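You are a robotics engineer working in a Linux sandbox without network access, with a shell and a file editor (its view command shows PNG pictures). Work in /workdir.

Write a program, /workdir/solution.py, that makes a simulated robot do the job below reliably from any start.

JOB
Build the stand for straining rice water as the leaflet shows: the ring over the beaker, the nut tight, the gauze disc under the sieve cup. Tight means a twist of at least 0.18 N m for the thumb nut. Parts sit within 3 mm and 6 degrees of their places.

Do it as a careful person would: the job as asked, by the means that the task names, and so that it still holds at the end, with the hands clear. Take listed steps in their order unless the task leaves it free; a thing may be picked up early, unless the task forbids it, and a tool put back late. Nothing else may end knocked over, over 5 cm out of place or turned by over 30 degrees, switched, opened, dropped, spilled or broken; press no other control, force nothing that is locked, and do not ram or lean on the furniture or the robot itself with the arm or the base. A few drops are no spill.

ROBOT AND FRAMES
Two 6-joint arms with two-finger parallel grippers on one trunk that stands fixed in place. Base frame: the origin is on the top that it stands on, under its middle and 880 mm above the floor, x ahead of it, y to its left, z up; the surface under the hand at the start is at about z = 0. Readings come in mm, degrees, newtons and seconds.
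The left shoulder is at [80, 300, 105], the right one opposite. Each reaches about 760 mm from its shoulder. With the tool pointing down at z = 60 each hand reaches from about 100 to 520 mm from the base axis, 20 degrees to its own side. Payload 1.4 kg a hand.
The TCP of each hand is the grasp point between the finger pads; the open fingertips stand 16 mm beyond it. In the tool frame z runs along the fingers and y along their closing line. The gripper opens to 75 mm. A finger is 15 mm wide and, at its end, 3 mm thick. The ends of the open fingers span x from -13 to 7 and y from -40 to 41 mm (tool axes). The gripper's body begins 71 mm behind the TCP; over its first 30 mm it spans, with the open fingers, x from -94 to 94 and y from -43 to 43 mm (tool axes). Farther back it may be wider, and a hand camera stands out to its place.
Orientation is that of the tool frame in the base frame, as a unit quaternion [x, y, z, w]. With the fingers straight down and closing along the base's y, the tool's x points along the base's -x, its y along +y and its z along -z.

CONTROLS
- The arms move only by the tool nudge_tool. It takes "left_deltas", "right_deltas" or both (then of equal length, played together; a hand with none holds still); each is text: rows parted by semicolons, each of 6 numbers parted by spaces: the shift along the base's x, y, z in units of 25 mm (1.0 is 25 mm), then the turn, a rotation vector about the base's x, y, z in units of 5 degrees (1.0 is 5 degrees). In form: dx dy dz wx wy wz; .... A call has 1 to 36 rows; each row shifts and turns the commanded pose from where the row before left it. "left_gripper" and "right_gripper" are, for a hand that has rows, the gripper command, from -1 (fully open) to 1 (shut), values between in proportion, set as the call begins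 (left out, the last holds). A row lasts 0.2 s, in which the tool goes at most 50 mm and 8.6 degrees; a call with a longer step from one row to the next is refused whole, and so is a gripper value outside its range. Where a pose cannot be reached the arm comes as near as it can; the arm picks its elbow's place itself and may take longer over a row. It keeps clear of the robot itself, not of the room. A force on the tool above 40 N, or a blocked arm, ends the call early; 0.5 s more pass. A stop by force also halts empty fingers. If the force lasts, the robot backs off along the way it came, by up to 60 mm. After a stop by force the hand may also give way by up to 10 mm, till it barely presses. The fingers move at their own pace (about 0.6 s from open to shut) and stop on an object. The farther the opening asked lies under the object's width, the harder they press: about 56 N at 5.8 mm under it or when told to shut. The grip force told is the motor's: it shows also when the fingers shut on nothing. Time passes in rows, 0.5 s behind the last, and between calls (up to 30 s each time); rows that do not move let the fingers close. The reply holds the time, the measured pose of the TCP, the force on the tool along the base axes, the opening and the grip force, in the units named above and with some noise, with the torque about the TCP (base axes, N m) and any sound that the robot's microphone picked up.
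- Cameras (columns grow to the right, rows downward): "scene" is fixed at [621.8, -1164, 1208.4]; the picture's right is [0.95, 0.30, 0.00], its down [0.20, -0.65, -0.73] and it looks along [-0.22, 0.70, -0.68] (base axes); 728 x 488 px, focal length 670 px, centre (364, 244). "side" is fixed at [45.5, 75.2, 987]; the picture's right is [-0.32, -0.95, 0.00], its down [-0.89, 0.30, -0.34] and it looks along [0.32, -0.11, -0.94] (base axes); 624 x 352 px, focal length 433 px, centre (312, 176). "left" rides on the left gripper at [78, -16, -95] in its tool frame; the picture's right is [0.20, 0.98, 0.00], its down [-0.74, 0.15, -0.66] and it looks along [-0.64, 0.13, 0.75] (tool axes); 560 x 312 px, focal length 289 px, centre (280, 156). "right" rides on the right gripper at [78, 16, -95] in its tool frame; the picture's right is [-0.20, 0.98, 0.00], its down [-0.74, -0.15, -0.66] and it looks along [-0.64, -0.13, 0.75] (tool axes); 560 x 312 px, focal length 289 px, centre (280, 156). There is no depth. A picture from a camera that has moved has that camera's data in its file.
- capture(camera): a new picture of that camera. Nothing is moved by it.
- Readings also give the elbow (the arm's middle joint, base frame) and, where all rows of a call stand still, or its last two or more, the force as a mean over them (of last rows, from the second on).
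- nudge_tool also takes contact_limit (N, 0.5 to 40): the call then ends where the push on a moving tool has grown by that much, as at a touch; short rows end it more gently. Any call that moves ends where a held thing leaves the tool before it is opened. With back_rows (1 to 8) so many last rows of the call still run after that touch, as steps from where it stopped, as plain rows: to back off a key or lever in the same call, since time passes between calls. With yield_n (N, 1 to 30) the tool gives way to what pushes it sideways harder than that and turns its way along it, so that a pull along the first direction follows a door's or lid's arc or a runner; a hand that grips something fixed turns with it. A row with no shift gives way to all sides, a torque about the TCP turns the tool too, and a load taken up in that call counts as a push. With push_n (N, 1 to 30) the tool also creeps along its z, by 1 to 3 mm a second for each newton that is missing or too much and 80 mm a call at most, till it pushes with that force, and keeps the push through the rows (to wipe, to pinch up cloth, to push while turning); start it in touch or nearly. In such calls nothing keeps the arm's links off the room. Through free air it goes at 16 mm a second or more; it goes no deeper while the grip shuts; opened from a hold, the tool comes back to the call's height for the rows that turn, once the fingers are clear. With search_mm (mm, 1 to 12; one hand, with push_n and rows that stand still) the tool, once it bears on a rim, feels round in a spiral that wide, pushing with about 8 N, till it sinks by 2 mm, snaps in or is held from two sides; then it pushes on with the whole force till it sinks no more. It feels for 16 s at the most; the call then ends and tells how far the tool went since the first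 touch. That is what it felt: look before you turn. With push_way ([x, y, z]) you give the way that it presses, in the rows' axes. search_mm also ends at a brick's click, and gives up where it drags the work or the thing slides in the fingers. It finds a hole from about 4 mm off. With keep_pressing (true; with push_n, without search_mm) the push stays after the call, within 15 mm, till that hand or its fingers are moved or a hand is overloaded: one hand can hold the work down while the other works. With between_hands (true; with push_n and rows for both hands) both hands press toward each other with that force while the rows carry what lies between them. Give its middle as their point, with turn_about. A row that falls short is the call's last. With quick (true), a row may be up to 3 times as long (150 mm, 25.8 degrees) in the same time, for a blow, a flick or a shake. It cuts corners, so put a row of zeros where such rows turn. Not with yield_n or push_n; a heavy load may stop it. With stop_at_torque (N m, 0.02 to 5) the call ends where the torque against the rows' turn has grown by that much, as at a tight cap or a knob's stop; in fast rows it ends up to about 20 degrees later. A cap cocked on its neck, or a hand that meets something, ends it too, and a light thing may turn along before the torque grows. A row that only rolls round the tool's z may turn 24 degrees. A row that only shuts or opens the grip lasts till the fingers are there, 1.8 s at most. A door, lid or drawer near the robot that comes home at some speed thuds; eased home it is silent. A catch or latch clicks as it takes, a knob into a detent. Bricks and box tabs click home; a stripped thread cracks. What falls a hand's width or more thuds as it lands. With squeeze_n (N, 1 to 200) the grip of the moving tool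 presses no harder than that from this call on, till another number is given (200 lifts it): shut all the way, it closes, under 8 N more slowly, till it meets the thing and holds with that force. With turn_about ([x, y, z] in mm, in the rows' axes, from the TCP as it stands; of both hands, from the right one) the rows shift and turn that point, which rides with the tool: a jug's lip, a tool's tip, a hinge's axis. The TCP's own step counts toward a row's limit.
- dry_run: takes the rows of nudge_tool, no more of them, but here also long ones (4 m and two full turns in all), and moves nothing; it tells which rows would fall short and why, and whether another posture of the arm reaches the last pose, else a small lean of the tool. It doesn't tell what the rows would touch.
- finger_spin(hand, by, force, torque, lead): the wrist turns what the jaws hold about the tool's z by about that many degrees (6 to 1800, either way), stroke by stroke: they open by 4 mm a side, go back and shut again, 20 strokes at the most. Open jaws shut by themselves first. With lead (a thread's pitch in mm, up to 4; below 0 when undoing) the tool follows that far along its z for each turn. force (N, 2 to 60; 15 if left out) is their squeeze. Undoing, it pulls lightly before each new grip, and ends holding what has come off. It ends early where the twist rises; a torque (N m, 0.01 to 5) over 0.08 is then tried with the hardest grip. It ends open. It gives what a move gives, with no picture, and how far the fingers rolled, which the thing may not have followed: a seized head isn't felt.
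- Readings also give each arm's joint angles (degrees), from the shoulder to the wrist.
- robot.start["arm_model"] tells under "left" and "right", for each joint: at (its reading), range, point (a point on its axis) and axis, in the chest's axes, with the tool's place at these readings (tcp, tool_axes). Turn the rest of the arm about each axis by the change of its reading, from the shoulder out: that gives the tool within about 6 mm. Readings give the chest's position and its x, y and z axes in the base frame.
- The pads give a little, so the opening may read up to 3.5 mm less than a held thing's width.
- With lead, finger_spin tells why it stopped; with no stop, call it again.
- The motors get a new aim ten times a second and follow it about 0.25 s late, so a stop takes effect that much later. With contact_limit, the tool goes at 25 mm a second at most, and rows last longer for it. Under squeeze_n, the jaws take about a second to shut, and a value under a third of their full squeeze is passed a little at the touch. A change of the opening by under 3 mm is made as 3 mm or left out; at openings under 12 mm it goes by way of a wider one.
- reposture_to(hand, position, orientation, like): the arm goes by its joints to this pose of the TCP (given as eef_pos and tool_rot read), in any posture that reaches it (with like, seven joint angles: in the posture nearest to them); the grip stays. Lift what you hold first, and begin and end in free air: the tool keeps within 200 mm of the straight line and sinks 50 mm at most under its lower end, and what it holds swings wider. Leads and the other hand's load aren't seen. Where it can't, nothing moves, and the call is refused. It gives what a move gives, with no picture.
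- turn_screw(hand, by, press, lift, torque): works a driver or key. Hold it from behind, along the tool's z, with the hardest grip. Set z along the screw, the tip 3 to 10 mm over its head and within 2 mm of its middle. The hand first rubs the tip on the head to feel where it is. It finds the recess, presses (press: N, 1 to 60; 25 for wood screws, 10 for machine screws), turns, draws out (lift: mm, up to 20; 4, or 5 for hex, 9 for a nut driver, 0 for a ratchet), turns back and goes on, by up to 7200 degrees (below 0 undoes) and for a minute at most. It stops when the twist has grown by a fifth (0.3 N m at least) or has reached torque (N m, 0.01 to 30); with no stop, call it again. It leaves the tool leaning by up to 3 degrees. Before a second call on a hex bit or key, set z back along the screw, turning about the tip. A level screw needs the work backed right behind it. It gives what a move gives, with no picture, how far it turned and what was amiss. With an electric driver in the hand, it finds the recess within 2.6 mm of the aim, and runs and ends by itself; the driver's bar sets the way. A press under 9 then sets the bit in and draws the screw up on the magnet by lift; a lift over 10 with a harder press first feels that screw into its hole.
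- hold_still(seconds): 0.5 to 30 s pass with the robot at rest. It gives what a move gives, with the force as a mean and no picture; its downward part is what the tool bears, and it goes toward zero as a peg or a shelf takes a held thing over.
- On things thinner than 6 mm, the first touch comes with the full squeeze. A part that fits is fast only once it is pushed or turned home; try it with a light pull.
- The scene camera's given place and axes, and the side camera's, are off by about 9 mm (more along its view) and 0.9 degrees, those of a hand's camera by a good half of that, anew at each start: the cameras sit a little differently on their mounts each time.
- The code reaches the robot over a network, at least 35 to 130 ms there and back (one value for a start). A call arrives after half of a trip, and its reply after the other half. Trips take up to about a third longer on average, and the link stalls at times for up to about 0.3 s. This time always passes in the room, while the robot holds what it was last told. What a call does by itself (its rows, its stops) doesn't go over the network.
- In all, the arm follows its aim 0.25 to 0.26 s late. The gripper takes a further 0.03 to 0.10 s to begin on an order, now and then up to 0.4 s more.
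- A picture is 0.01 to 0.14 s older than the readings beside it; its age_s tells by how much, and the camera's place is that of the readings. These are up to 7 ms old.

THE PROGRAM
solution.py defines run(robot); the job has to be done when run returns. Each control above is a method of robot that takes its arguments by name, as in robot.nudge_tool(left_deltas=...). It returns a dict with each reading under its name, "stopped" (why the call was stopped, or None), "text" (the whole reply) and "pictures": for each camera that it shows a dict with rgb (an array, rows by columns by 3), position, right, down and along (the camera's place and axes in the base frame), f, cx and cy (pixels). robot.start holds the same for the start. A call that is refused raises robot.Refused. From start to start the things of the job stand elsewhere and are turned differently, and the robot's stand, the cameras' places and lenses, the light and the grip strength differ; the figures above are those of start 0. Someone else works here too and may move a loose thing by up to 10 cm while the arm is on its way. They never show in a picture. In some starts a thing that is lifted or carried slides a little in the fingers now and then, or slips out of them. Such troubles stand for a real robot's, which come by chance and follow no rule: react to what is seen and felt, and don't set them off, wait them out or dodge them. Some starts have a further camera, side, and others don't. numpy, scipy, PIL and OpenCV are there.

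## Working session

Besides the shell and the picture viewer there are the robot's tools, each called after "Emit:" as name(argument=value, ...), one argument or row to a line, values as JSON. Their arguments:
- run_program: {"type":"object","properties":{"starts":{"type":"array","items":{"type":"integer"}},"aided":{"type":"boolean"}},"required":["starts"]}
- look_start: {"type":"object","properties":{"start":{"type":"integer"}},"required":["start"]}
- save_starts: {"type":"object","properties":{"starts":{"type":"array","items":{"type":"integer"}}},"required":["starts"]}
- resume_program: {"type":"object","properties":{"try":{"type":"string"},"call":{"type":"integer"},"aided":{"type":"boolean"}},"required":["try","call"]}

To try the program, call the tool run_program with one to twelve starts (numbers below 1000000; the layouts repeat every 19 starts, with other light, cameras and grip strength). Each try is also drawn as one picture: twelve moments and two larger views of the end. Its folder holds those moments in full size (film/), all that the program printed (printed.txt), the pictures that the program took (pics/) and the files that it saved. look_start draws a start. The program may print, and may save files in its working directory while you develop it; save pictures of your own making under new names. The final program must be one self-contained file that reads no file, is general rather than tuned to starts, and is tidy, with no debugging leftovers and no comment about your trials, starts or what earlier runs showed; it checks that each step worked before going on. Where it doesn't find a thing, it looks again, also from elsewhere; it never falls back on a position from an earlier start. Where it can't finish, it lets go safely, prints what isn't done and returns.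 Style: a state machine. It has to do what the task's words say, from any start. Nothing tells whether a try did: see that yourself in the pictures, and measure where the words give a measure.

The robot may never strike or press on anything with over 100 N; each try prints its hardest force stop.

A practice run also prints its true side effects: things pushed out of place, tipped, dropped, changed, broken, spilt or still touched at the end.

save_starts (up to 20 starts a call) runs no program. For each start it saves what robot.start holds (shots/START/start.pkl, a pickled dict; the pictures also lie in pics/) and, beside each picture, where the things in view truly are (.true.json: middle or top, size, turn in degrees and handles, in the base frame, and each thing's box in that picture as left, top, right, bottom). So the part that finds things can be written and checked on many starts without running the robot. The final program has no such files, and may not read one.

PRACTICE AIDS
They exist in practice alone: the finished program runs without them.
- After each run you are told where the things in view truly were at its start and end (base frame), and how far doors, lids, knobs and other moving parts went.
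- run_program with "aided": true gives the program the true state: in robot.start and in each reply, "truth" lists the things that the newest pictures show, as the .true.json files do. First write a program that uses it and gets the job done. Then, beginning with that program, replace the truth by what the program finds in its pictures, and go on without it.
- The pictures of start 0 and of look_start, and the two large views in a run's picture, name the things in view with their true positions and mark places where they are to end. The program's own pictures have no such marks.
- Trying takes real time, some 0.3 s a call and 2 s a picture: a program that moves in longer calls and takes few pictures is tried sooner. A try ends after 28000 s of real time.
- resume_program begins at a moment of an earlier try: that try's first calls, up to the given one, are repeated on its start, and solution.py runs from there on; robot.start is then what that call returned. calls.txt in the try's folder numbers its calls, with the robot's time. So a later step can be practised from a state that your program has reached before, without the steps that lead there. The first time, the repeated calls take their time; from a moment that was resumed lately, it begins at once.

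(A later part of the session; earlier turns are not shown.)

View /workdir/v/a.png

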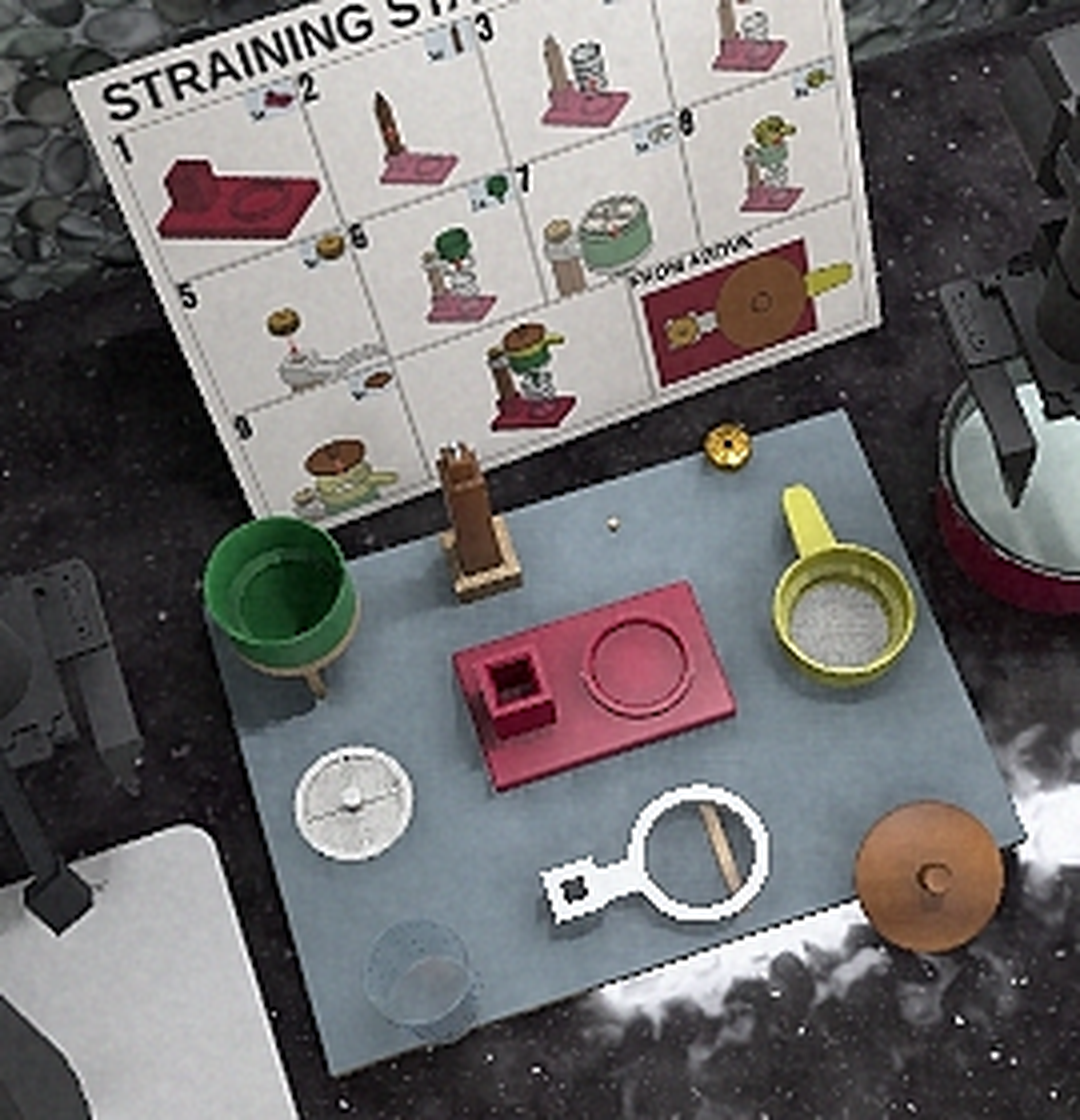

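```bash
cd /workdir; python3 -c "
from PIL import Image, ImageDraw
for k,rng in enumerate([range(0,6),range(6,12),range(12,19)]):
    M=Image.new('RGB',(624*3,352*3 if k==2 else 352*2))
    for i,s in enumerate(rng):
        im=Image.open(f'shots/{s}/pics/000_side.png').convert('RGB'); ImageDraw.Draw(im).text((5,5),str(s),fill=(255,255,0))
        M.paste(im,(624*(i%3),352*(i//3)))
    M.save(f'v/m{k}.png')
"
```

```text
(no output)
```

View /workdir/v/m0.png

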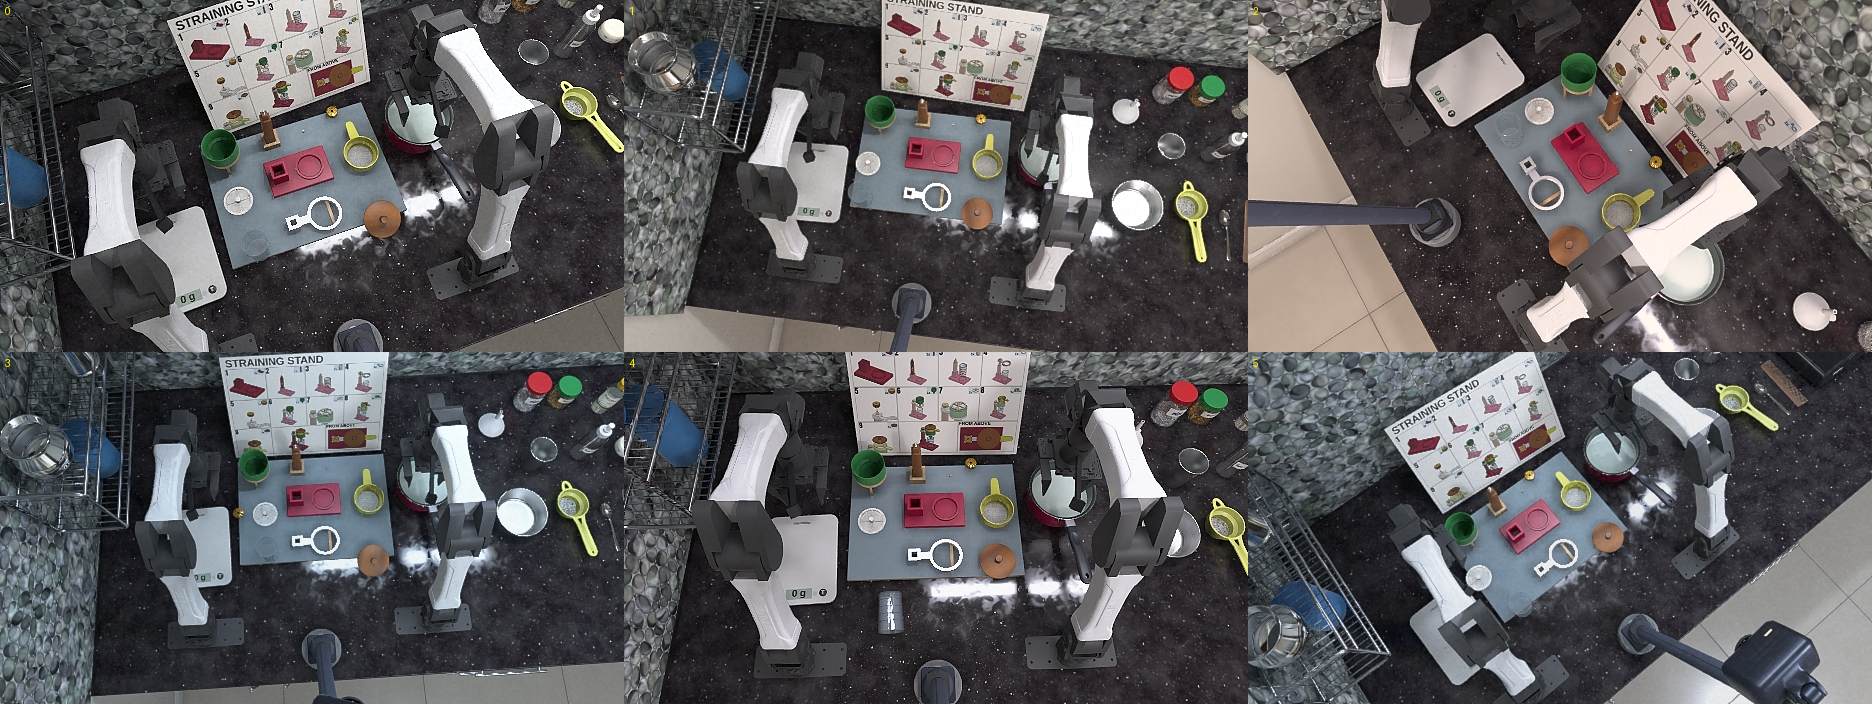

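View /workdir/v/m1.png

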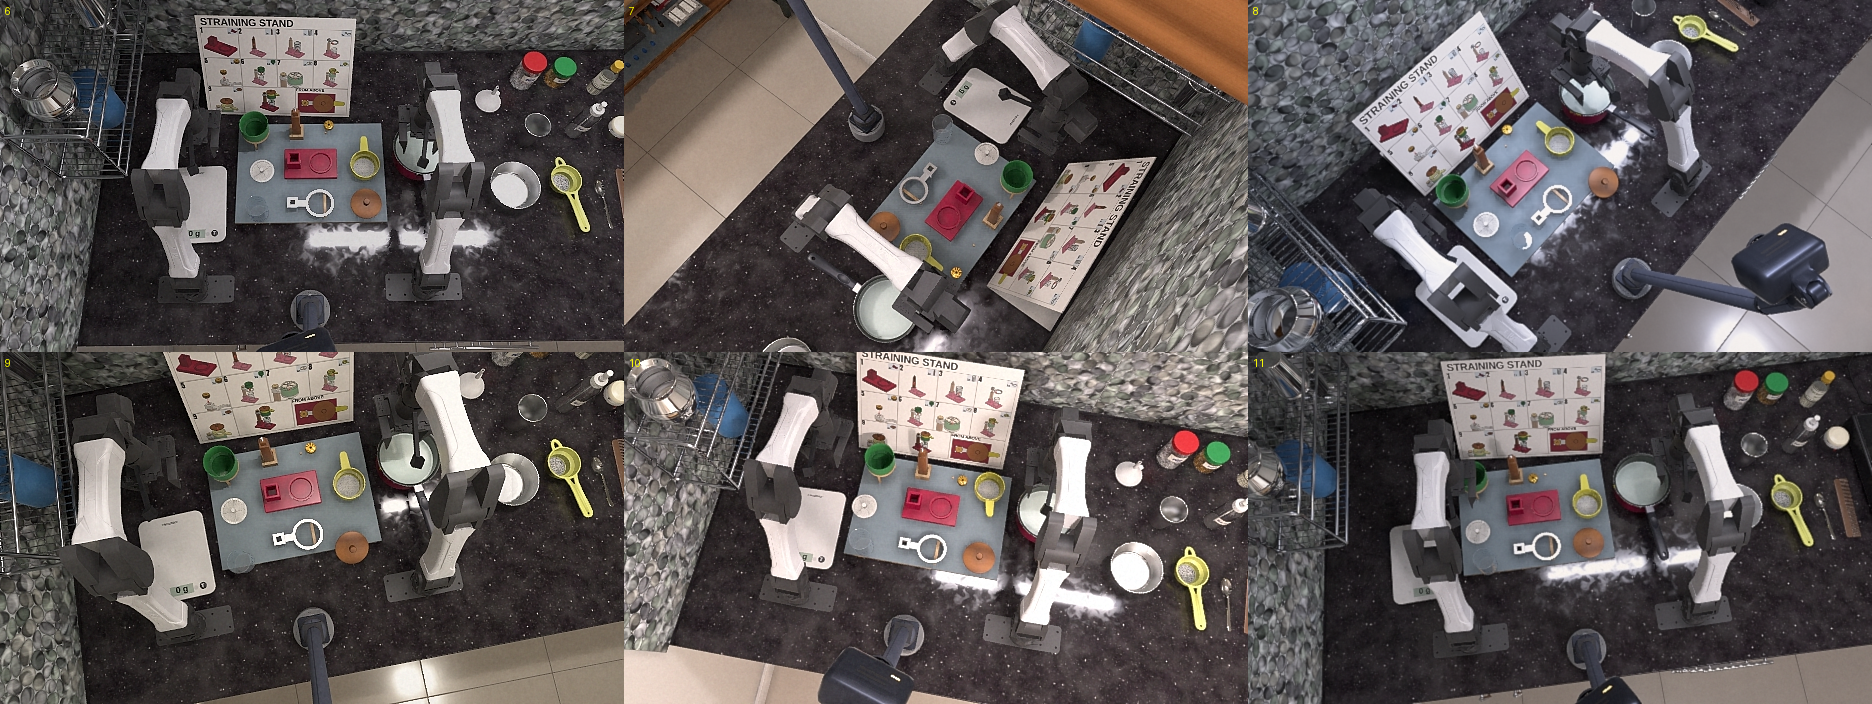

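View /workdir/v/m2.png

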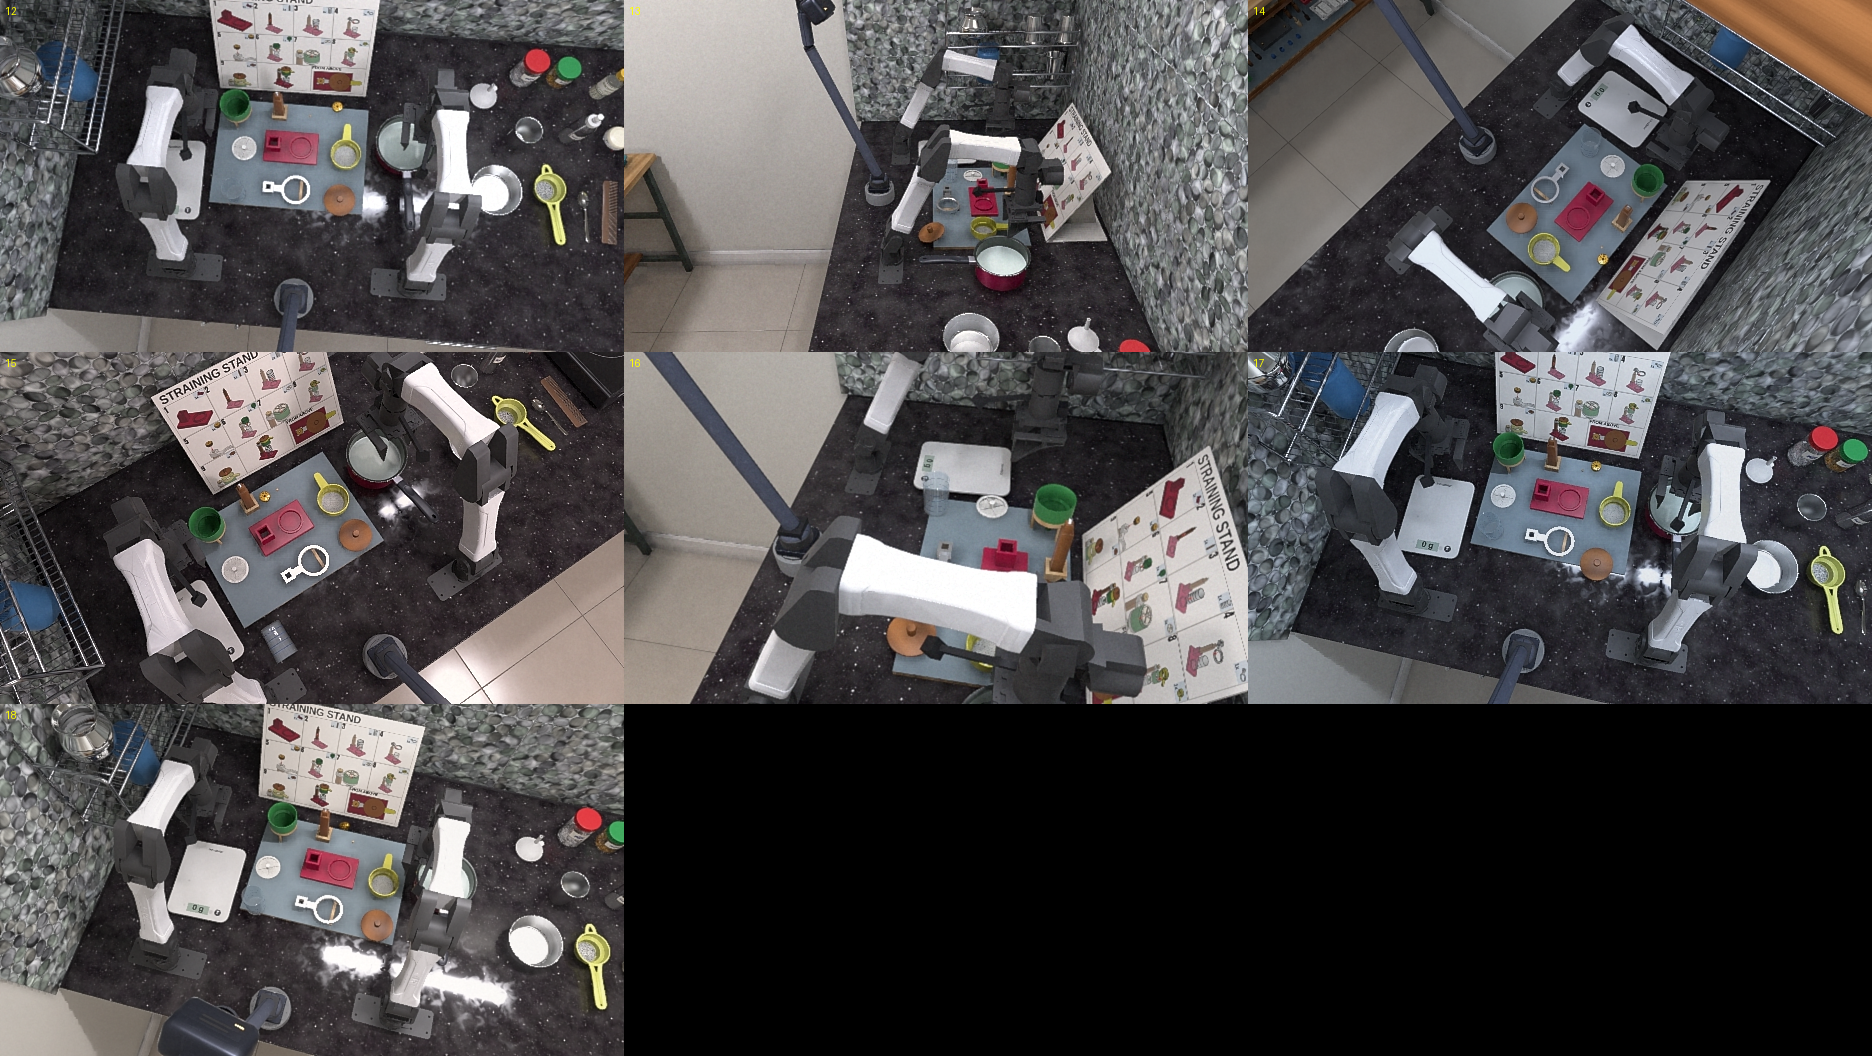

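Emit:
save_starts(
  starts=[19,20,21,22,23,24,25,26,27,28,29,30,31,32,33,34,35,36,37,38],
)

```text
shots/19: start.pkl, pics/000_scene.true.json, pics/000_right.true.json, pics/000_left.true.json, pics/000_side.true.json
shots/20: start.pkl, pics/000_scene.true.json, pics/000_right.true.json, pics/000_left.true.json, pics/000_side.true.json
shots/21: start.pkl, pics/000_scene.true.json, pics/000_right.true.json, pics/000_left.true.json, pics/000_side.true.json
shots/22: start.pkl, pics/000_scene.true.json, pics/000_right.true.json, pics/000_left.true.json, pics/000_side.true.json
shots/23: start.pkl, pics/000_scene.true.json, pics/000_right.true.json, pics/000_left.true.json, pics/000_side.true.json
shots/24: start.pkl, pics/000_scene.true.json, pics/000_right.true.json, pics/000_left.true.json, pics/000_side.true.json
shots/25: start.pkl, pics/000_scene.true.json, pics/000_right.true.json, pics/000_left.true.json, pics/000_side.true.json
shots/26: start.pkl, pics/000_scene.true.json, pics/000_right.true.json, pics/000_left.true.json, pics/000_side.true.json
shots/27: start.pkl, pics/000_scene.true.json, pics/000_right.true.json, pics/000_left.true.json, pics/000_side.true.json
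shots/28: start.pkl, pics/000_scene.true.json, pics/000_right.true.json, pics/000_left.true.json, pics/000_side.true.json
shots/29: start.pkl, pics/000_scene.true.json, pics/000_right.true.json, pics/000_left.true.json, pics/000_side.true.json
shots/30: start.pkl, pics/000_scene.true.json, pics/000_right.true.json, pics/000_left.true.json, pics/000_side.true.json
shots/31: start.pkl, pics/000_scene.true.json, pics/000_right.true.json, pics/000_left.true.json, pics/000_side.true.json
shots/32: start.pkl, pics/000_scene.true.json, pics/000_right.true.json, pics/000_left.true.json, pics/000_side.true.json
shots/33: start.pkl, pics/000_scene.true.json, pics/000_right.true.json, pics/000_left.true.json, pics/000_side.true.json
shots/34: start.pkl, pics/000_scene.true.json, pics/000_right.true.json, pics/000_left.true.json, pics/000_side.true.json
shots/35: start.pkl, pics/000_scene.true.json, pics/000_right.true.json, pics/000_left.true.json, pics/000_side.true.json
shots/36: start.pkl, pics/000_scene.true.json, pics/000_right.true.json, pics/000_left.true.json, pics/000_side.true.json
shots/37: start.pkl, pics/000_scene.true.json, pics/000_right.true.json, pics/000_left.true.json, pics/000_side.true.json
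shots/38: start.pkl, pics/000_scene.true.json, pics/000_right.true.json, pics/000_left.true.json, pics/000_side.true.json
```

```bash
cd /workdir; cat > tools_sum.py <<'E'
import json,glob,pickle,sys
names=["thumb nut","gauze disc","sieve cup","sieve lid","measuring beaker"]
for s in map(int,sys.argv[1:]):
    T={}
    for f in glob.glob(f'shots/{s}/pics/*.true.json'):
        for t in json.load(open(f))['things']: T[t['name']]=t
    d=pickle.load(open(f'shots/{s}/start.pkl','rb'))
    b=T['strainer parts board']['centre']
    p=d['pictures']['scene']
    print(s,s%19,len(d['pictures']),b[:2],T['strainer parts board']['yaw'],' | '.join(f"{n.split()[1]} {T[n]['centre'][0]-b[0]:.0f},{T[n]['centre'][1]-b[1]:.0f} y{T[n]['yaw']:.0f} t{T[n]['tilt']}" for n in names if n in T), p['position'], p['f'], d['pictures']['left']['f'], d['pictures']['right']['f'],d['pictures']['left']['rgb'].shape)
E
python3 tools_sum.py $(seq 0 38)
python3 -c "
from PIL import Image, ImageDraw
M=Image.new('RGB',(728*3,488*3))
for i,s in enumerate([1,2,4,5,7,11,13,15,18]):
    im=Image.open(f'shots/{s}/pics/000_scene.png').convert('RGB'); ImageDraw.Draw(im).text((5,5),str(s),fill=(255,255,0))
    M.paste(im,(728*(i%3),488*(i//3)))
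M.save(f'v/m0.png')
"
```

```text
0 0 4 [385.0, -5.0] -90.0 nut 141,-128 y75 t0 | disc -3,155 y-90 t0 | cup 30,-152 y0 t0 | lid -156,-144 y77 t21 | beaker -128,142 y13 t0 [  621.8 -1164.   1208.4] 670.4 288.9 288.9 (312, 560, 3)
1 1 4 [385.0, -5.0] -90.0 nut 142,-122 y135 t0 | disc -25,178 y-50 t0 | cup 30,-152 y0 t0 | lid -130,-139 y18 t0 | beaker -125,176 y144 t0 [-1001.4 -1213.4  1236.3] 670.4 288.9 288.9 (312, 560, 3)
2 2 4 [335.0, -55.0] -90.0 nut 145,-100 y62 t0 | disc -3,155 y-90 t0 | cup 30,-152 y0 t0 | lid -123,-147 y7 t0 | beaker -93,134 y61 t0 [-69.  310.  857.6] 670.4 288.9 288.9 (312, 560, 3)
3 3 4 [385.0, -5.0] -90.0 nut -7,209 y176 t0 | disc -12,136 y-153 t0 | cup 30,-152 y0 t0 | lid -163,-150 y170 t16 | beaker -123,130 y94 t0 [  14.7 -393.4  843.4] 589.9 288.9 288.9 (312, 560, 3)
4 4 4 [385.0, -5.0] -90.0 nut 148,-99 y-168 t0 | disc -3,155 y-90 t0 | cup 30,-152 y0 t0 | lid -116,-146 y-54 t0 | beaker -230,105 y101 t88 [-393.  -707.5  773.4] 670.4 288.9 288.9 (312, 560, 3)
5 5 4 [385.0, 45.0] -90.0 nut 140,-89 y-62 t0 | disc -11,194 y93 t0 | cup 30,-152 y0 t0 | lid -137,-149 y-90 t0 | beaker -146,148 y38 t0 [ -76.8 -337.8  824.6] 622.4 288.9 288.9 (312, 560, 3)
6 6 4 [385.0, -5.0] -90.0 nut 139,-54 y-45 t0 | disc 1,138 y-54 t0 | cup 30,-152 y0 t0 | lid -100,-152 y-90 t0 | beaker -125,143 y158 t0 [ -24.6 -403.   841.8] 670.4 288.9 288.9 (312, 560, 3)
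7 7 4 [335.0, -55.0] -90.0 nut 125,-132 y90 t0 | disc -7,190 y88 t0 | cup 30,-152 y0 t0 | lid -100,-152 y-90 t0 | beaker -140,157 y70 t0 [ 13.6 -10.7 981.2] 592.0 288.9 288.9 (312, 560, 3)
8 8 4 [385.0, -5.0] -90.0 nut 147,-82 y70 t0 | disc -3,155 y-90 t0 | cup 30,-152 y0 t0 | lid -161,-148 y39 t17 | beaker -106,120 y-96 t0 [ -37.6 -356.   848.3] 555.1 288.9 288.9 (312, 560, 3)
9 9 4 [335.0, -5.0] -90.0 nut 125,-73 y14 t0 | disc -3,155 y-90 t0 | cup 30,-152 y0 t0 | lid -156,-129 y-93 t20 | beaker -141,149 y-18 t0 [-329.  -796.6  818.4] 670.4 288.9 288.9 (312, 560, 3)
10 10 4 [335.0, -5.0] -90.0 nut 111,-73 y-7 t0 | disc -10,182 y138 t0 | cup 77,-153 y-172 t0 | lid -100,-152 y-90 t0 | beaker -124,158 y-90 t0 [-162.1  380.8  752.7] 670.4 288.9 288.9 (312, 560, 3)
11 11 4 [385.0, 95.0] -90.0 nut 108,-9 y21 t0 | disc -31,162 y150 t0 | cup 30,-152 y0 t0 | lid -102,-141 y101 t0 | beaker -130,141 y-63 t0 [  12.9 -423.6  837. ] 670.4 288.9 288.9 (312, 560, 3)
12 12 4 [385.0, 45.0] -90.0 nut 148,-120 y124 t0 | disc 8,130 y-100 t0 | cup 30,-152 y0 t0 | lid -117,-145 y-69 t0 | beaker -122,137 y-99 t0 [-109.9 -401.7  774.4] 670.4 288.9 288.9 (312, 560, 3)
13 13 4 [335.0, -55.0] -90.0 nut 128,-71 y-126 t0 | disc -3,155 y-90 t0 | cup 30,-152 y0 t0 | lid -158,-152 y-109 t19 | beaker -88,140 y77 t0 [136.4 -33.5 995.2] 467.0 288.9 288.9 (312, 560, 3)
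14 14 4 [335.0, 45.0] -90.0 nut 141,-71 y5 t0 | disc -3,155 y-90 t0 | cup 30,-152 y0 t0 | lid -97,-124 y97 t0 | beaker -86,155 y18 t0 [ 60.9 -89.7 993.7] 541.7 288.9 288.9 (312, 560, 3)
15 15 4 [385.0, 45.0] -90.0 nut 116,-6 y63 t0 | disc -11,157 y-123 t0 | cup 30,-152 y0 t0 | lid -100,-152 y-90 t0 | beaker -221,152 y-101 t88 [ -98.5 -405.3  767.3] 670.4 288.9 288.9 (312, 560, 3)
16 16 4 [385.0, -5.0] -90.0 nut 99,-2 y75 t0 | disc -18,200 y116 t0 | cup 30,-152 y0 t0 | lid -130,-141 y-45 t0 | beaker -139,177 y112 t0 [157.6 116.6 990.5] 544.8 288.9 288.9 (312, 560, 3)
17 17 4 [385.0, -5.0] -90.0 nut 134,-81 y48 t0 | disc -3,155 y-90 t0 | cup 30,-152 y0 t0 | lid -138,-131 y103 t0 | beaker -105,155 y-90 t0 [ 611.3 -398.5  808.3] 612.2 288.9 288.9 (312, 560, 3)
18 18 4 [385.0, -55.0] -90.0 nut 161,-11 y106 t90 | disc -17,168 y-155 t0 | cup 30,-152 y0 t0 | lid -109,-159 y-178 t0 | beaker -133,169 y-30 t0 [-71.7 399.9 765.8] 670.4 288.9 288.9 (312, 560, 3)
19 0 4 [385.0, -5.0] -90.0 nut 141,-128 y75 t0 | disc -3,155 y-90 t0 | cup 30,-152 y0 t0 | lid -156,-144 y77 t21 | beaker -128,142 y13 t0 [ 531.4 -421.   866.2] 589.6 288.9 288.9 (312, 560, 3)
20 1 4 [385.0, -5.0] -90.0 nut 142,-122 y135 t0 | disc -25,178 y-50 t0 | cup 30,-152 y0 t0 | lid -130,-139 y18 t0 | beaker -125,176 y144 t0 [ 645.8 -412.7  795.2] 552.9 288.9 288.9 (312, 560, 3)
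21 2 4 [335.0, -55.0] -90.0 nut 145,-100 y62 t0 | disc -3,155 y-90 t0 | cup 30,-152 y0 t0 | lid -123,-147 y7 t0 | beaker -93,134 y61 t0 [ 612.6 -329.9  849.4] 561.1 288.9 288.9 (312, 560, 3)
22 3 4 [385.0, -5.0] -90.0 nut -7,209 y176 t0 | disc -12,136 y-153 t0 | cup 30,-152 y0 t0 | lid -163,-150 y170 t16 | beaker -123,130 y94 t0 [-333.2 -588.   980.2] 670.4 288.9 288.9 (312, 560, 3)
23 4 4 [385.0, -5.0] -90.0 nut 148,-99 y-168 t0 | disc -3,155 y-90 t0 | cup 30,-152 y0 t0 | lid -116,-146 y-54 t0 | beaker -230,105 y101 t88 [-16.1 407.9 800.3] 670.4 288.9 288.9 (312, 560, 3)
24 5 4 [385.0, 45.0] -90.0 nut 140,-89 y-62 t0 | disc -11,194 y93 t0 | cup 30,-152 y0 t0 | lid -137,-149 y-90 t0 | beaker -146,148 y38 t0 [ 553.9 -477.3  785.8] 604.9 288.9 288.9 (312, 560, 3)
25 6 4 [385.0, -5.0] -90.0 nut 139,-54 y-45 t0 | disc 1,138 y-54 t0 | cup 30,-152 y0 t0 | lid -100,-152 y-90 t0 | beaker -125,143 y158 t0 [ 167.6    2.1 1013.3] 591.1 288.9 288.9 (312, 560, 3)
26 7 4 [335.0, -55.0] -90.0 nut 125,-132 y90 t0 | disc -7,190 y88 t0 | cup 30,-152 y0 t0 | lid -100,-152 y-90 t0 | beaker -140,157 y70 t0 [ -223.4 -1082.7  1266.8] 670.4 288.9 288.9 (312, 560, 3)
27 8 4 [385.0, -5.0] -90.0 nut 147,-82 y70 t0 | disc -3,155 y-90 t0 | cup 30,-152 y0 t0 | lid -161,-148 y39 t17 | beaker -106,120 y-96 t0 [-71.7 336.6 840.3] 670.4 288.9 288.9 (312, 560, 3)
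28 9 4 [335.0, -5.0] -90.0 nut 125,-73 y14 t0 | disc -3,155 y-90 t0 | cup 30,-152 y0 t0 | lid -156,-129 y-93 t20 | beaker -141,149 y-18 t0 [ -81.9 -343.8  854.3] 582.9 288.9 288.9 (312, 560, 3)
29 10 4 [335.0, -5.0] -90.0 nut 111,-73 y-7 t0 | disc -10,182 y138 t0 | cup 77,-153 y-172 t0 | lid -100,-152 y-90 t0 | beaker -124,158 y-90 t0 [   56.1 -1049.5  1304.3] 670.4 288.9 288.9 (312, 560, 3)
30 11 4 [385.0, 95.0] -90.0 nut 108,-9 y21 t0 | disc -31,162 y150 t0 | cup 30,-152 y0 t0 | lid -102,-141 y101 t0 | beaker -130,141 y-63 t0 [ 665.6 -491.1  748.1] 670.4 288.9 288.9 (312, 560, 3)
31 12 4 [385.0, 45.0] -90.0 nut 148,-120 y124 t0 | disc 8,130 y-100 t0 | cup 30,-152 y0 t0 | lid -117,-145 y-69 t0 | beaker -122,137 y-99 t0 [  17.6 -391.3  851.9] 670.4 288.9 288.9 (312, 560, 3)
32 13 4 [335.0, -55.0] -90.0 nut 128,-71 y-126 t0 | disc -3,155 y-90 t0 | cup 30,-152 y0 t0 | lid -158,-152 y-109 t19 | beaker -88,140 y77 t0 [-123.7  356.1  802.1] 670.4 288.9 288.9 (312, 560, 3)
33 14 4 [335.0, 45.0] -90.0 nut 141,-71 y5 t0 | disc -3,155 y-90 t0 | cup 30,-152 y0 t0 | lid -97,-124 y97 t0 | beaker -86,155 y18 t0 [ -37.8 -398.8  857.5] 670.4 288.9 288.9 (312, 560, 3)
34 15 4 [385.0, 45.0] -90.0 nut 116,-6 y63 t0 | disc -11,157 y-123 t0 | cup 30,-152 y0 t0 | lid -100,-152 y-90 t0 | beaker -221,152 y-101 t88 [   5.6 -361.5  854.9] 644.2 288.9 288.9 (312, 560, 3)
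35 16 4 [385.0, -5.0] -90.0 nut 99,-2 y75 t0 | disc -18,200 y116 t0 | cup 30,-152 y0 t0 | lid -130,-141 y-45 t0 | beaker -139,177 y112 t0 [ -45.5 -395.7  825.5] 626.8 288.9 288.9 (312, 560, 3)
36 17 4 [385.0, -5.0] -90.0 nut 134,-81 y48 t0 | disc -3,155 y-90 t0 | cup 30,-152 y0 t0 | lid -138,-131 y103 t0 | beaker -105,155 y-90 t0 [  645.4 -1147.6  1173.7] 670.4 288.9 288.9 (312, 560, 3)
37 18 4 [385.0, -55.0] -90.0 nut 161,-11 y106 t90 | disc -17,168 y-155 t0 | cup 30,-152 y0 t0 | lid -109,-159 y-178 t0 | beaker -133,169 y-30 t0 [182.1   1.7 977.4] 542.2 288.9 288.9 (312, 560, 3)
38 0 4 [385.0, -5.0] -90.0 nut 141,-128 y75 t0 | disc -3,155 y-90 t0 | cup 30,-152 y0 t0 | lid -156,-144 y77 t21 | beaker -128,142 y13 t0 [  602.3 -1181.2  1194.7] 670.4 288.9 288.9 (312, 560, 3)
```

View /workdir/v/m0.png

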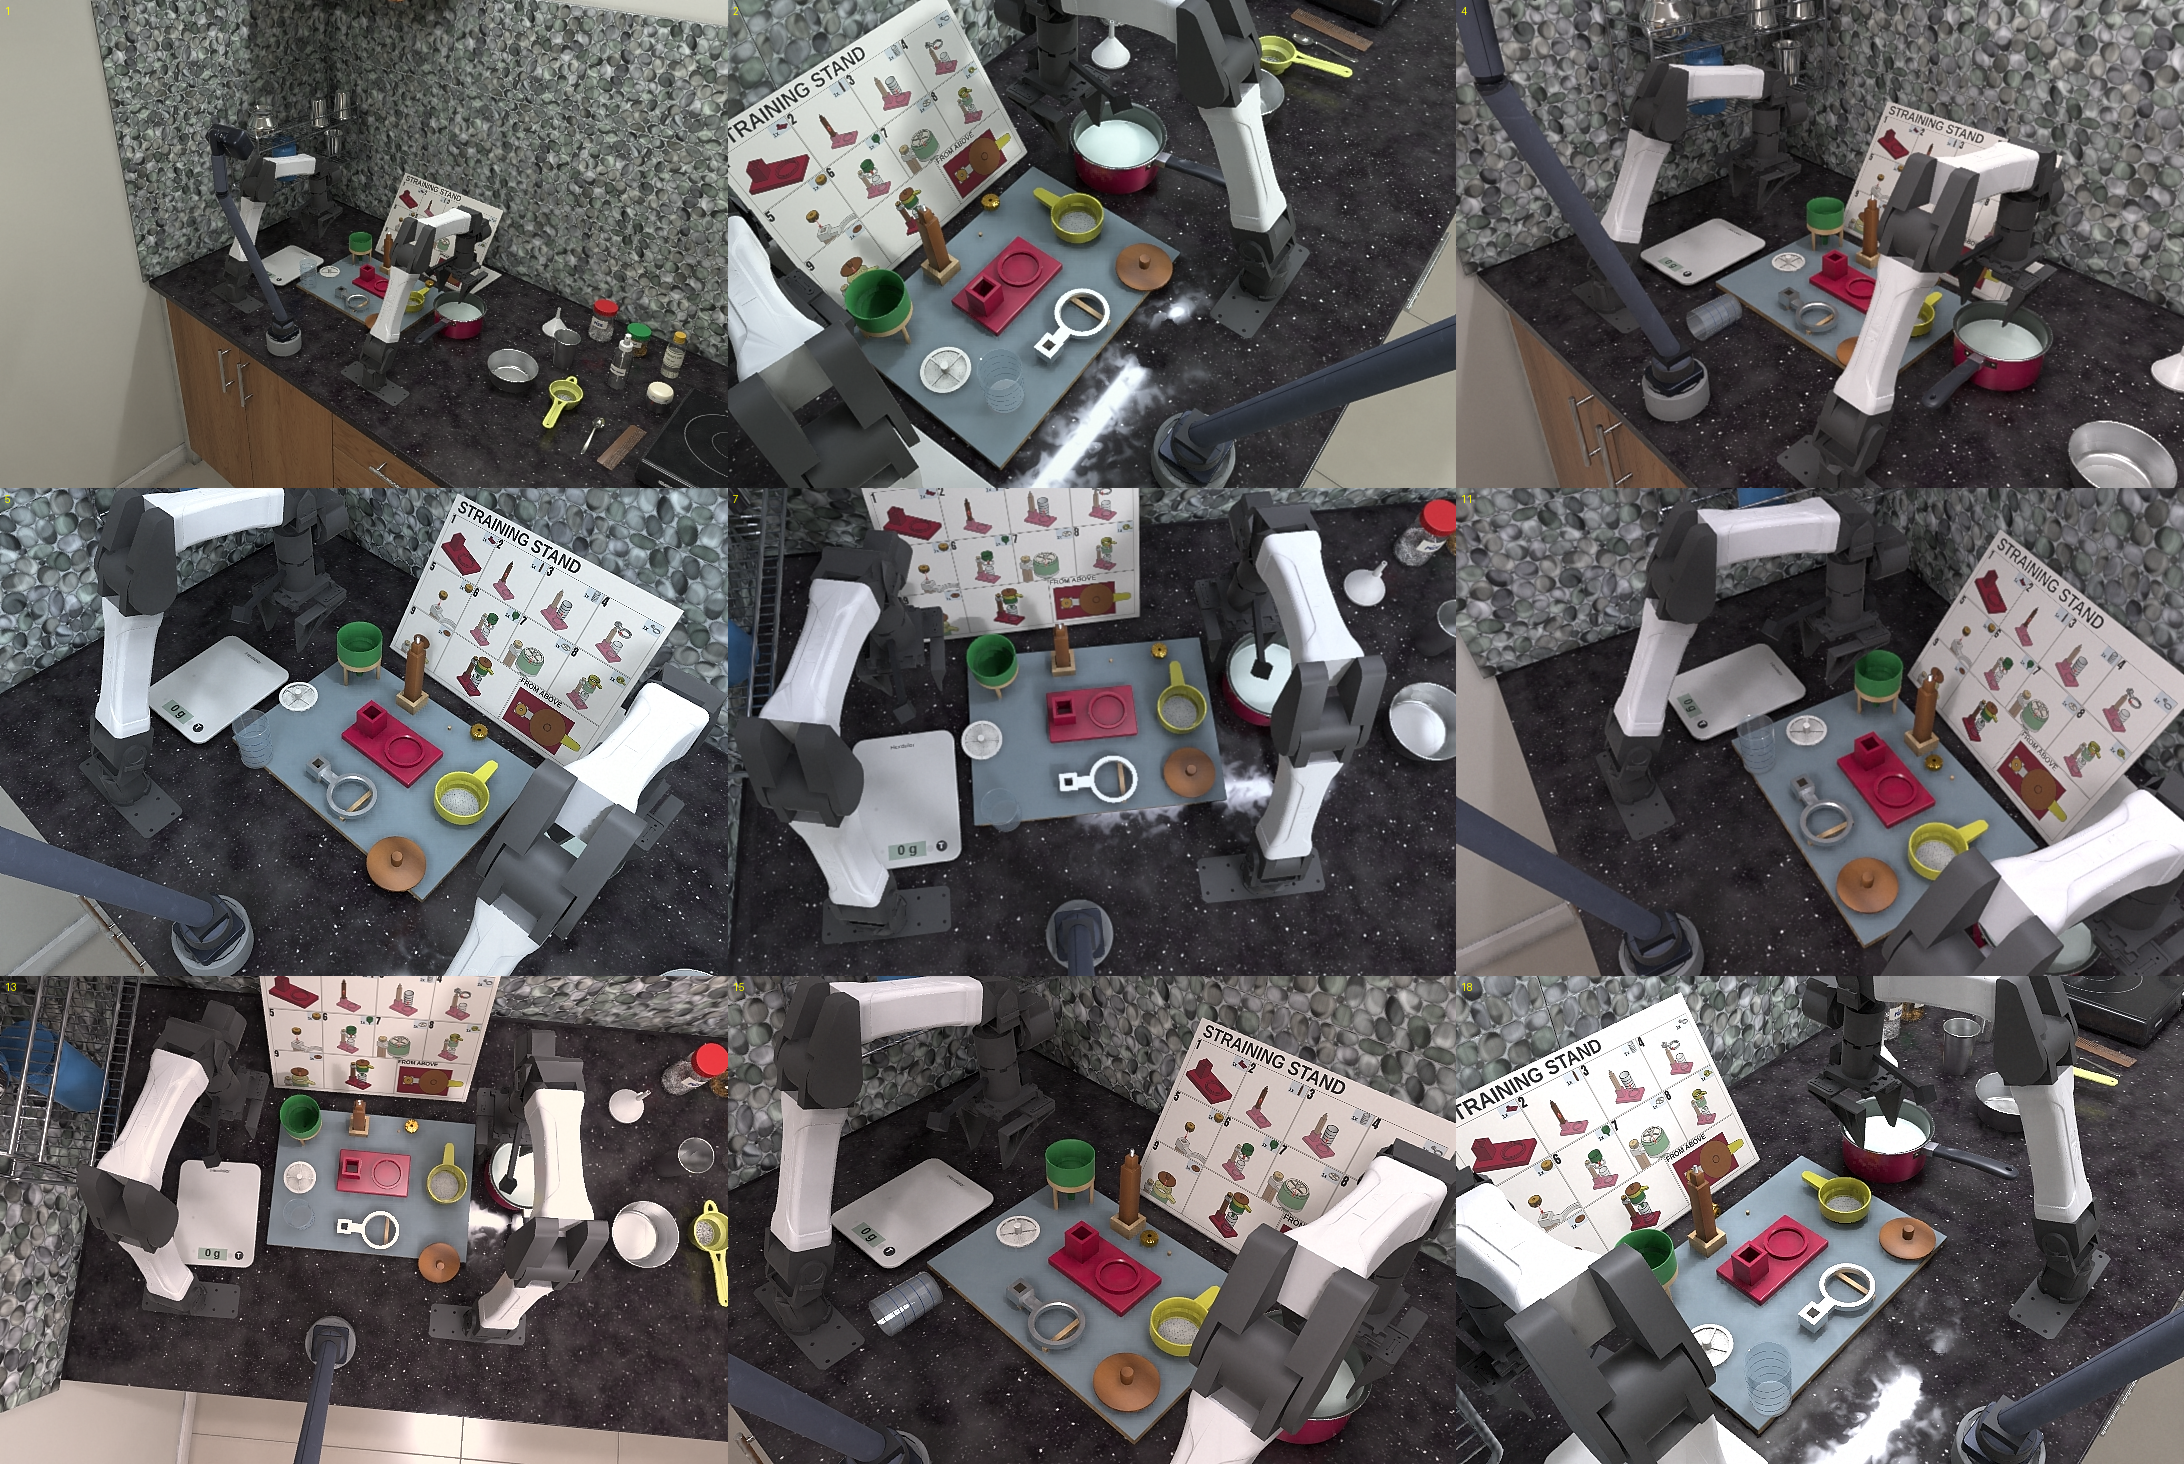

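```bash
cd /workdir; mkdir -p dev; cat > dev/kin.py <<'E'
import numpy as np, pickle
from scipy.spatial.transform import Rotation as Rot
class Kin:
    def __init__(s, m, chest=(0,0,105.)):
        s.at=np.array(m['at']); s.rng=np.array(m['range']); s.pt=np.array(m['point'])+chest; s.ax=np.array(m['axis'])
        s.tcp=np.array(m['tcp'])+chest; s.R=np.array(m['tool_axes']).T
        s.idx=[0,1,3,4,5,6]
    def fk(s,q):
        R=np.eye(3); t=np.zeros(3); axes=[];pts=[]
        for i in s.idx:
            a=s.ax[i]/np.linalg.norm(s.ax[i])
            axes.append(R@a); pts.append(R@s.pt[i]+t)
            Ri=Rot.from_rotvec(a*np.radians(q[i]-s.at[i])).as_matrix()
            t=t+R@(s.pt[i]-Ri@s.pt[i]); R=R@Ri
        return R@s.tcp+t, R@s.R, np.array(axes), np.array(pts)
    def ik(s,p,Rt,q0=None,lim=False):
        q=np.array(s.at if q0 is None else q0,float)
        for it in range(100):
            x,R,ax,pt=s.fk(q)
            e=np.r_[p-x,200*Rot.from_matrix(Rt@R.T).as_rotvec()]
            if np.linalg.norm(e)<0.05: break
            J=np.c_[np.cross(ax,x-pt),200*ax].T
            d=np.linalg.solve(J.T@J+25*np.eye(6),J.T@e)
            d*=min(1,0.3/np.abs(d).max())
            q[s.idx]+=np.degrees(d)
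            if lim: q=np.clip(q,s.rng[:,0],s.rng[:,1])
        return q,np.linalg.norm(e)
DOWN=np.diag([-1.,1,-1])
def tool(yaw=0,pitch=0,roll=0):
    return Rot.from_euler('z',yaw,degrees=True).as_matrix()@Rot.from_euler('y',-pitch,degrees=True).as_matrix()@Rot.from_euler('x',roll,degrees=True).as_matrix()@DOWN
if __name__=='__main__':
    d=pickle.load(open('shots/0/start.pkl','rb'))
    k=Kin(d['arm_model']['left'])
    np.set_printoptions(precision=1,suppress=True)
    print('J5 for tool down, radius from base axis')
    for z in [20,60,120,160,200,230,260,290,320]:
        print(z,[ (lambda r:(round(r[0][4]) if r[1]<1 else None))(k.ik(np.array([60+r,300,z]),tool())) for r in range(150,650,50)])
E
python3 dev/kin.py
```

```text
J5 for tool down, radius from base axis
20 [52, 51, 52, 55, 59, 67, 79, None, None, None]
60 [63, 61, 61, 63, 68, 75, 92, None, None, None]
120 [77, 75, 74, 77, 81, 90, None, None, None, None]
160 [86, 84, 84, 86, 91, 111, None, None, None, None]
200 [95, 93, 93, 96, 104, None, None, None, None, None]
230 [101, 100, 101, 105, None, None, None, None, None, None]
260 [108, 108, 110, 119, None, None, None, None, None, None]
290 [116, 117, 122, None, None, None, None, None, None, None]
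320 [126, 129, None, None, None, None, None, None, None, None]
```

```bash
cd /workdir; cat > dev/t1.py <<'E'
import sys; sys.path.insert(0,'dev')
from kin import *
d=pickle.load(open('shots/0/start.pkl','rb'))
k=Kin(d['arm_model']['left'])
print('min pitch')
for z in [20,60,120,160,180,200,230,260,290,320,350]:
    row=[]
    for r in range(150,700,50):
        for p in range(-30,90,2):
            q,e=k.ik(np.array([60+r,300,z]),tool(0,p))
            if e<1 and np.all(q>=k.rng[:,0]-.01) and np.all(q<=k.rng[:,1]+.01) and q[4]<85: break
        row.append(p)
    print(z,row)
E
python3 dev/t1.py
cat > solution.py <<'E'
import numpy as np, pickle
from scipy.spatial.transform import Rotation as Rot
DOWN=np.diag([-1.,1,-1])
def tool(yaw=0,pitch=0,roll=0):
    return Rot.from_euler('z',yaw,degrees=True).as_matrix()@Rot.from_euler('y',-pitch,degrees=True).as_matrix()@Rot.from_euler('x',roll,degrees=True).as_matrix()@DOWN
def run(robot):
    last=[robot.start]; log=[]
    cmd={h:(np.array(robot.start[h+'_eef_pos']),Rot.from_quat(robot.start[h+'_tool_rot']).as_matrix()) for h in('left','right')}
    def go(h,p,R,**kw):
        p=np.array(p,float); p0,R0=cmd[h]
        w=Rot.from_matrix(R@R0.T).as_rotvec(degrees=True); d=p-p0
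        n=int(max(1,np.ceil(np.linalg.norm(d)/30),np.ceil(np.linalg.norm(w)/7)))
        rows=';'.join([' '.join('%.4f'%v for v in np.r_[d/n/25,w/n/5])]*n)
        r=robot.nudge_tool(**{h+'_deltas':rows},**kw); cmd[h]=(p,R)
        print(h,'cmd',p,'got',r[h+'_eef_pos'],'dR',np.round(Rot.from_matrix(Rot.from_quat(r[h+'_tool_rot']).as_matrix()@R.T).as_rotvec(degrees=True),1),r['stopped'],list(r['pictures']),r['t'],r[h+'_force'])
        if len(log)==0: print(r['text']); print([k for k in r])
        log.append({k:v for k,v in r.items() if k!='pictures'})
        return r
    def cap(c):
        r=robot.capture(camera=c)
        if len(log)==1: print(r['text']); print([k for k in r])
        log.append({k:v for k,v in r.items() if k!='pictures'})
    go('left',[380,260,260],tool(0,30)); cap('left')
    go('left',[480,120,270],tool(0,35)); cap('left')
    go('left',[520,120,230],tool(0,30)); cap('left')
    go('left',[520,0,250],tool(0,30)); cap('left')
    go('left',[500,-60,250],tool(-10,30)); cap('left')
    go('left',[400,0,260],tool(-20,25)); cap('left')
    go('left',[350,60,150],tool(-30,0)); cap('left')
    go('left',[250,60,150],tool(-30,0)); cap('left')
    go('left',[250,200,150],tool(-30,0)); cap('left')
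    go('left',[360,200,160],tool(-30,5)); cap('left')
    go('right',[400,-290,180],tool(0,15)); 
    go('right',[400,-160,150],tool(30,5)); cap('right')
    go('right',[250,-160,150],tool(30,0)); cap('right')
    go('right',[440,-90,150],tool(45,15)); cap('right')
    go('right',[440,-40,200],tool(45,25)); cap('right')
    pickle.dump(log,open('log.pkl','wb'))
E
```

```text
min pitch
20 [-30, -30, -30, -26, -18, -10, -2, 8, 20, 32, 42]
60 [-30, -30, -26, -18, -12, -4, 4, 12, 24, 34, 46]
120 [-14, -14, -10, -6, -2, 4, 10, 20, 30, 40, 50]
160 [2, 0, 0, 2, 6, 10, 16, 24, 34, 44, 54]
180 [10, 6, 4, 6, 10, 14, 20, 28, 36, 46, 56]
200 [16, 12, 10, 10, 14, 18, 22, 30, 40, 50, 60]
230 [26, 20, 16, 16, 18, 22, 28, 34, 44, 54, 64]
260 [34, 26, 24, 24, 24, 28, 32, 40, 48, 58, 68]
290 [40, 34, 30, 30, 30, 34, 38, 46, 54, 62, 72]
320 [46, 40, 36, 36, 36, 40, 44, 50, 58, 66, 76]
350 [52, 46, 44, 42, 42, 46, 50, 56, 64, 72, 82]
```

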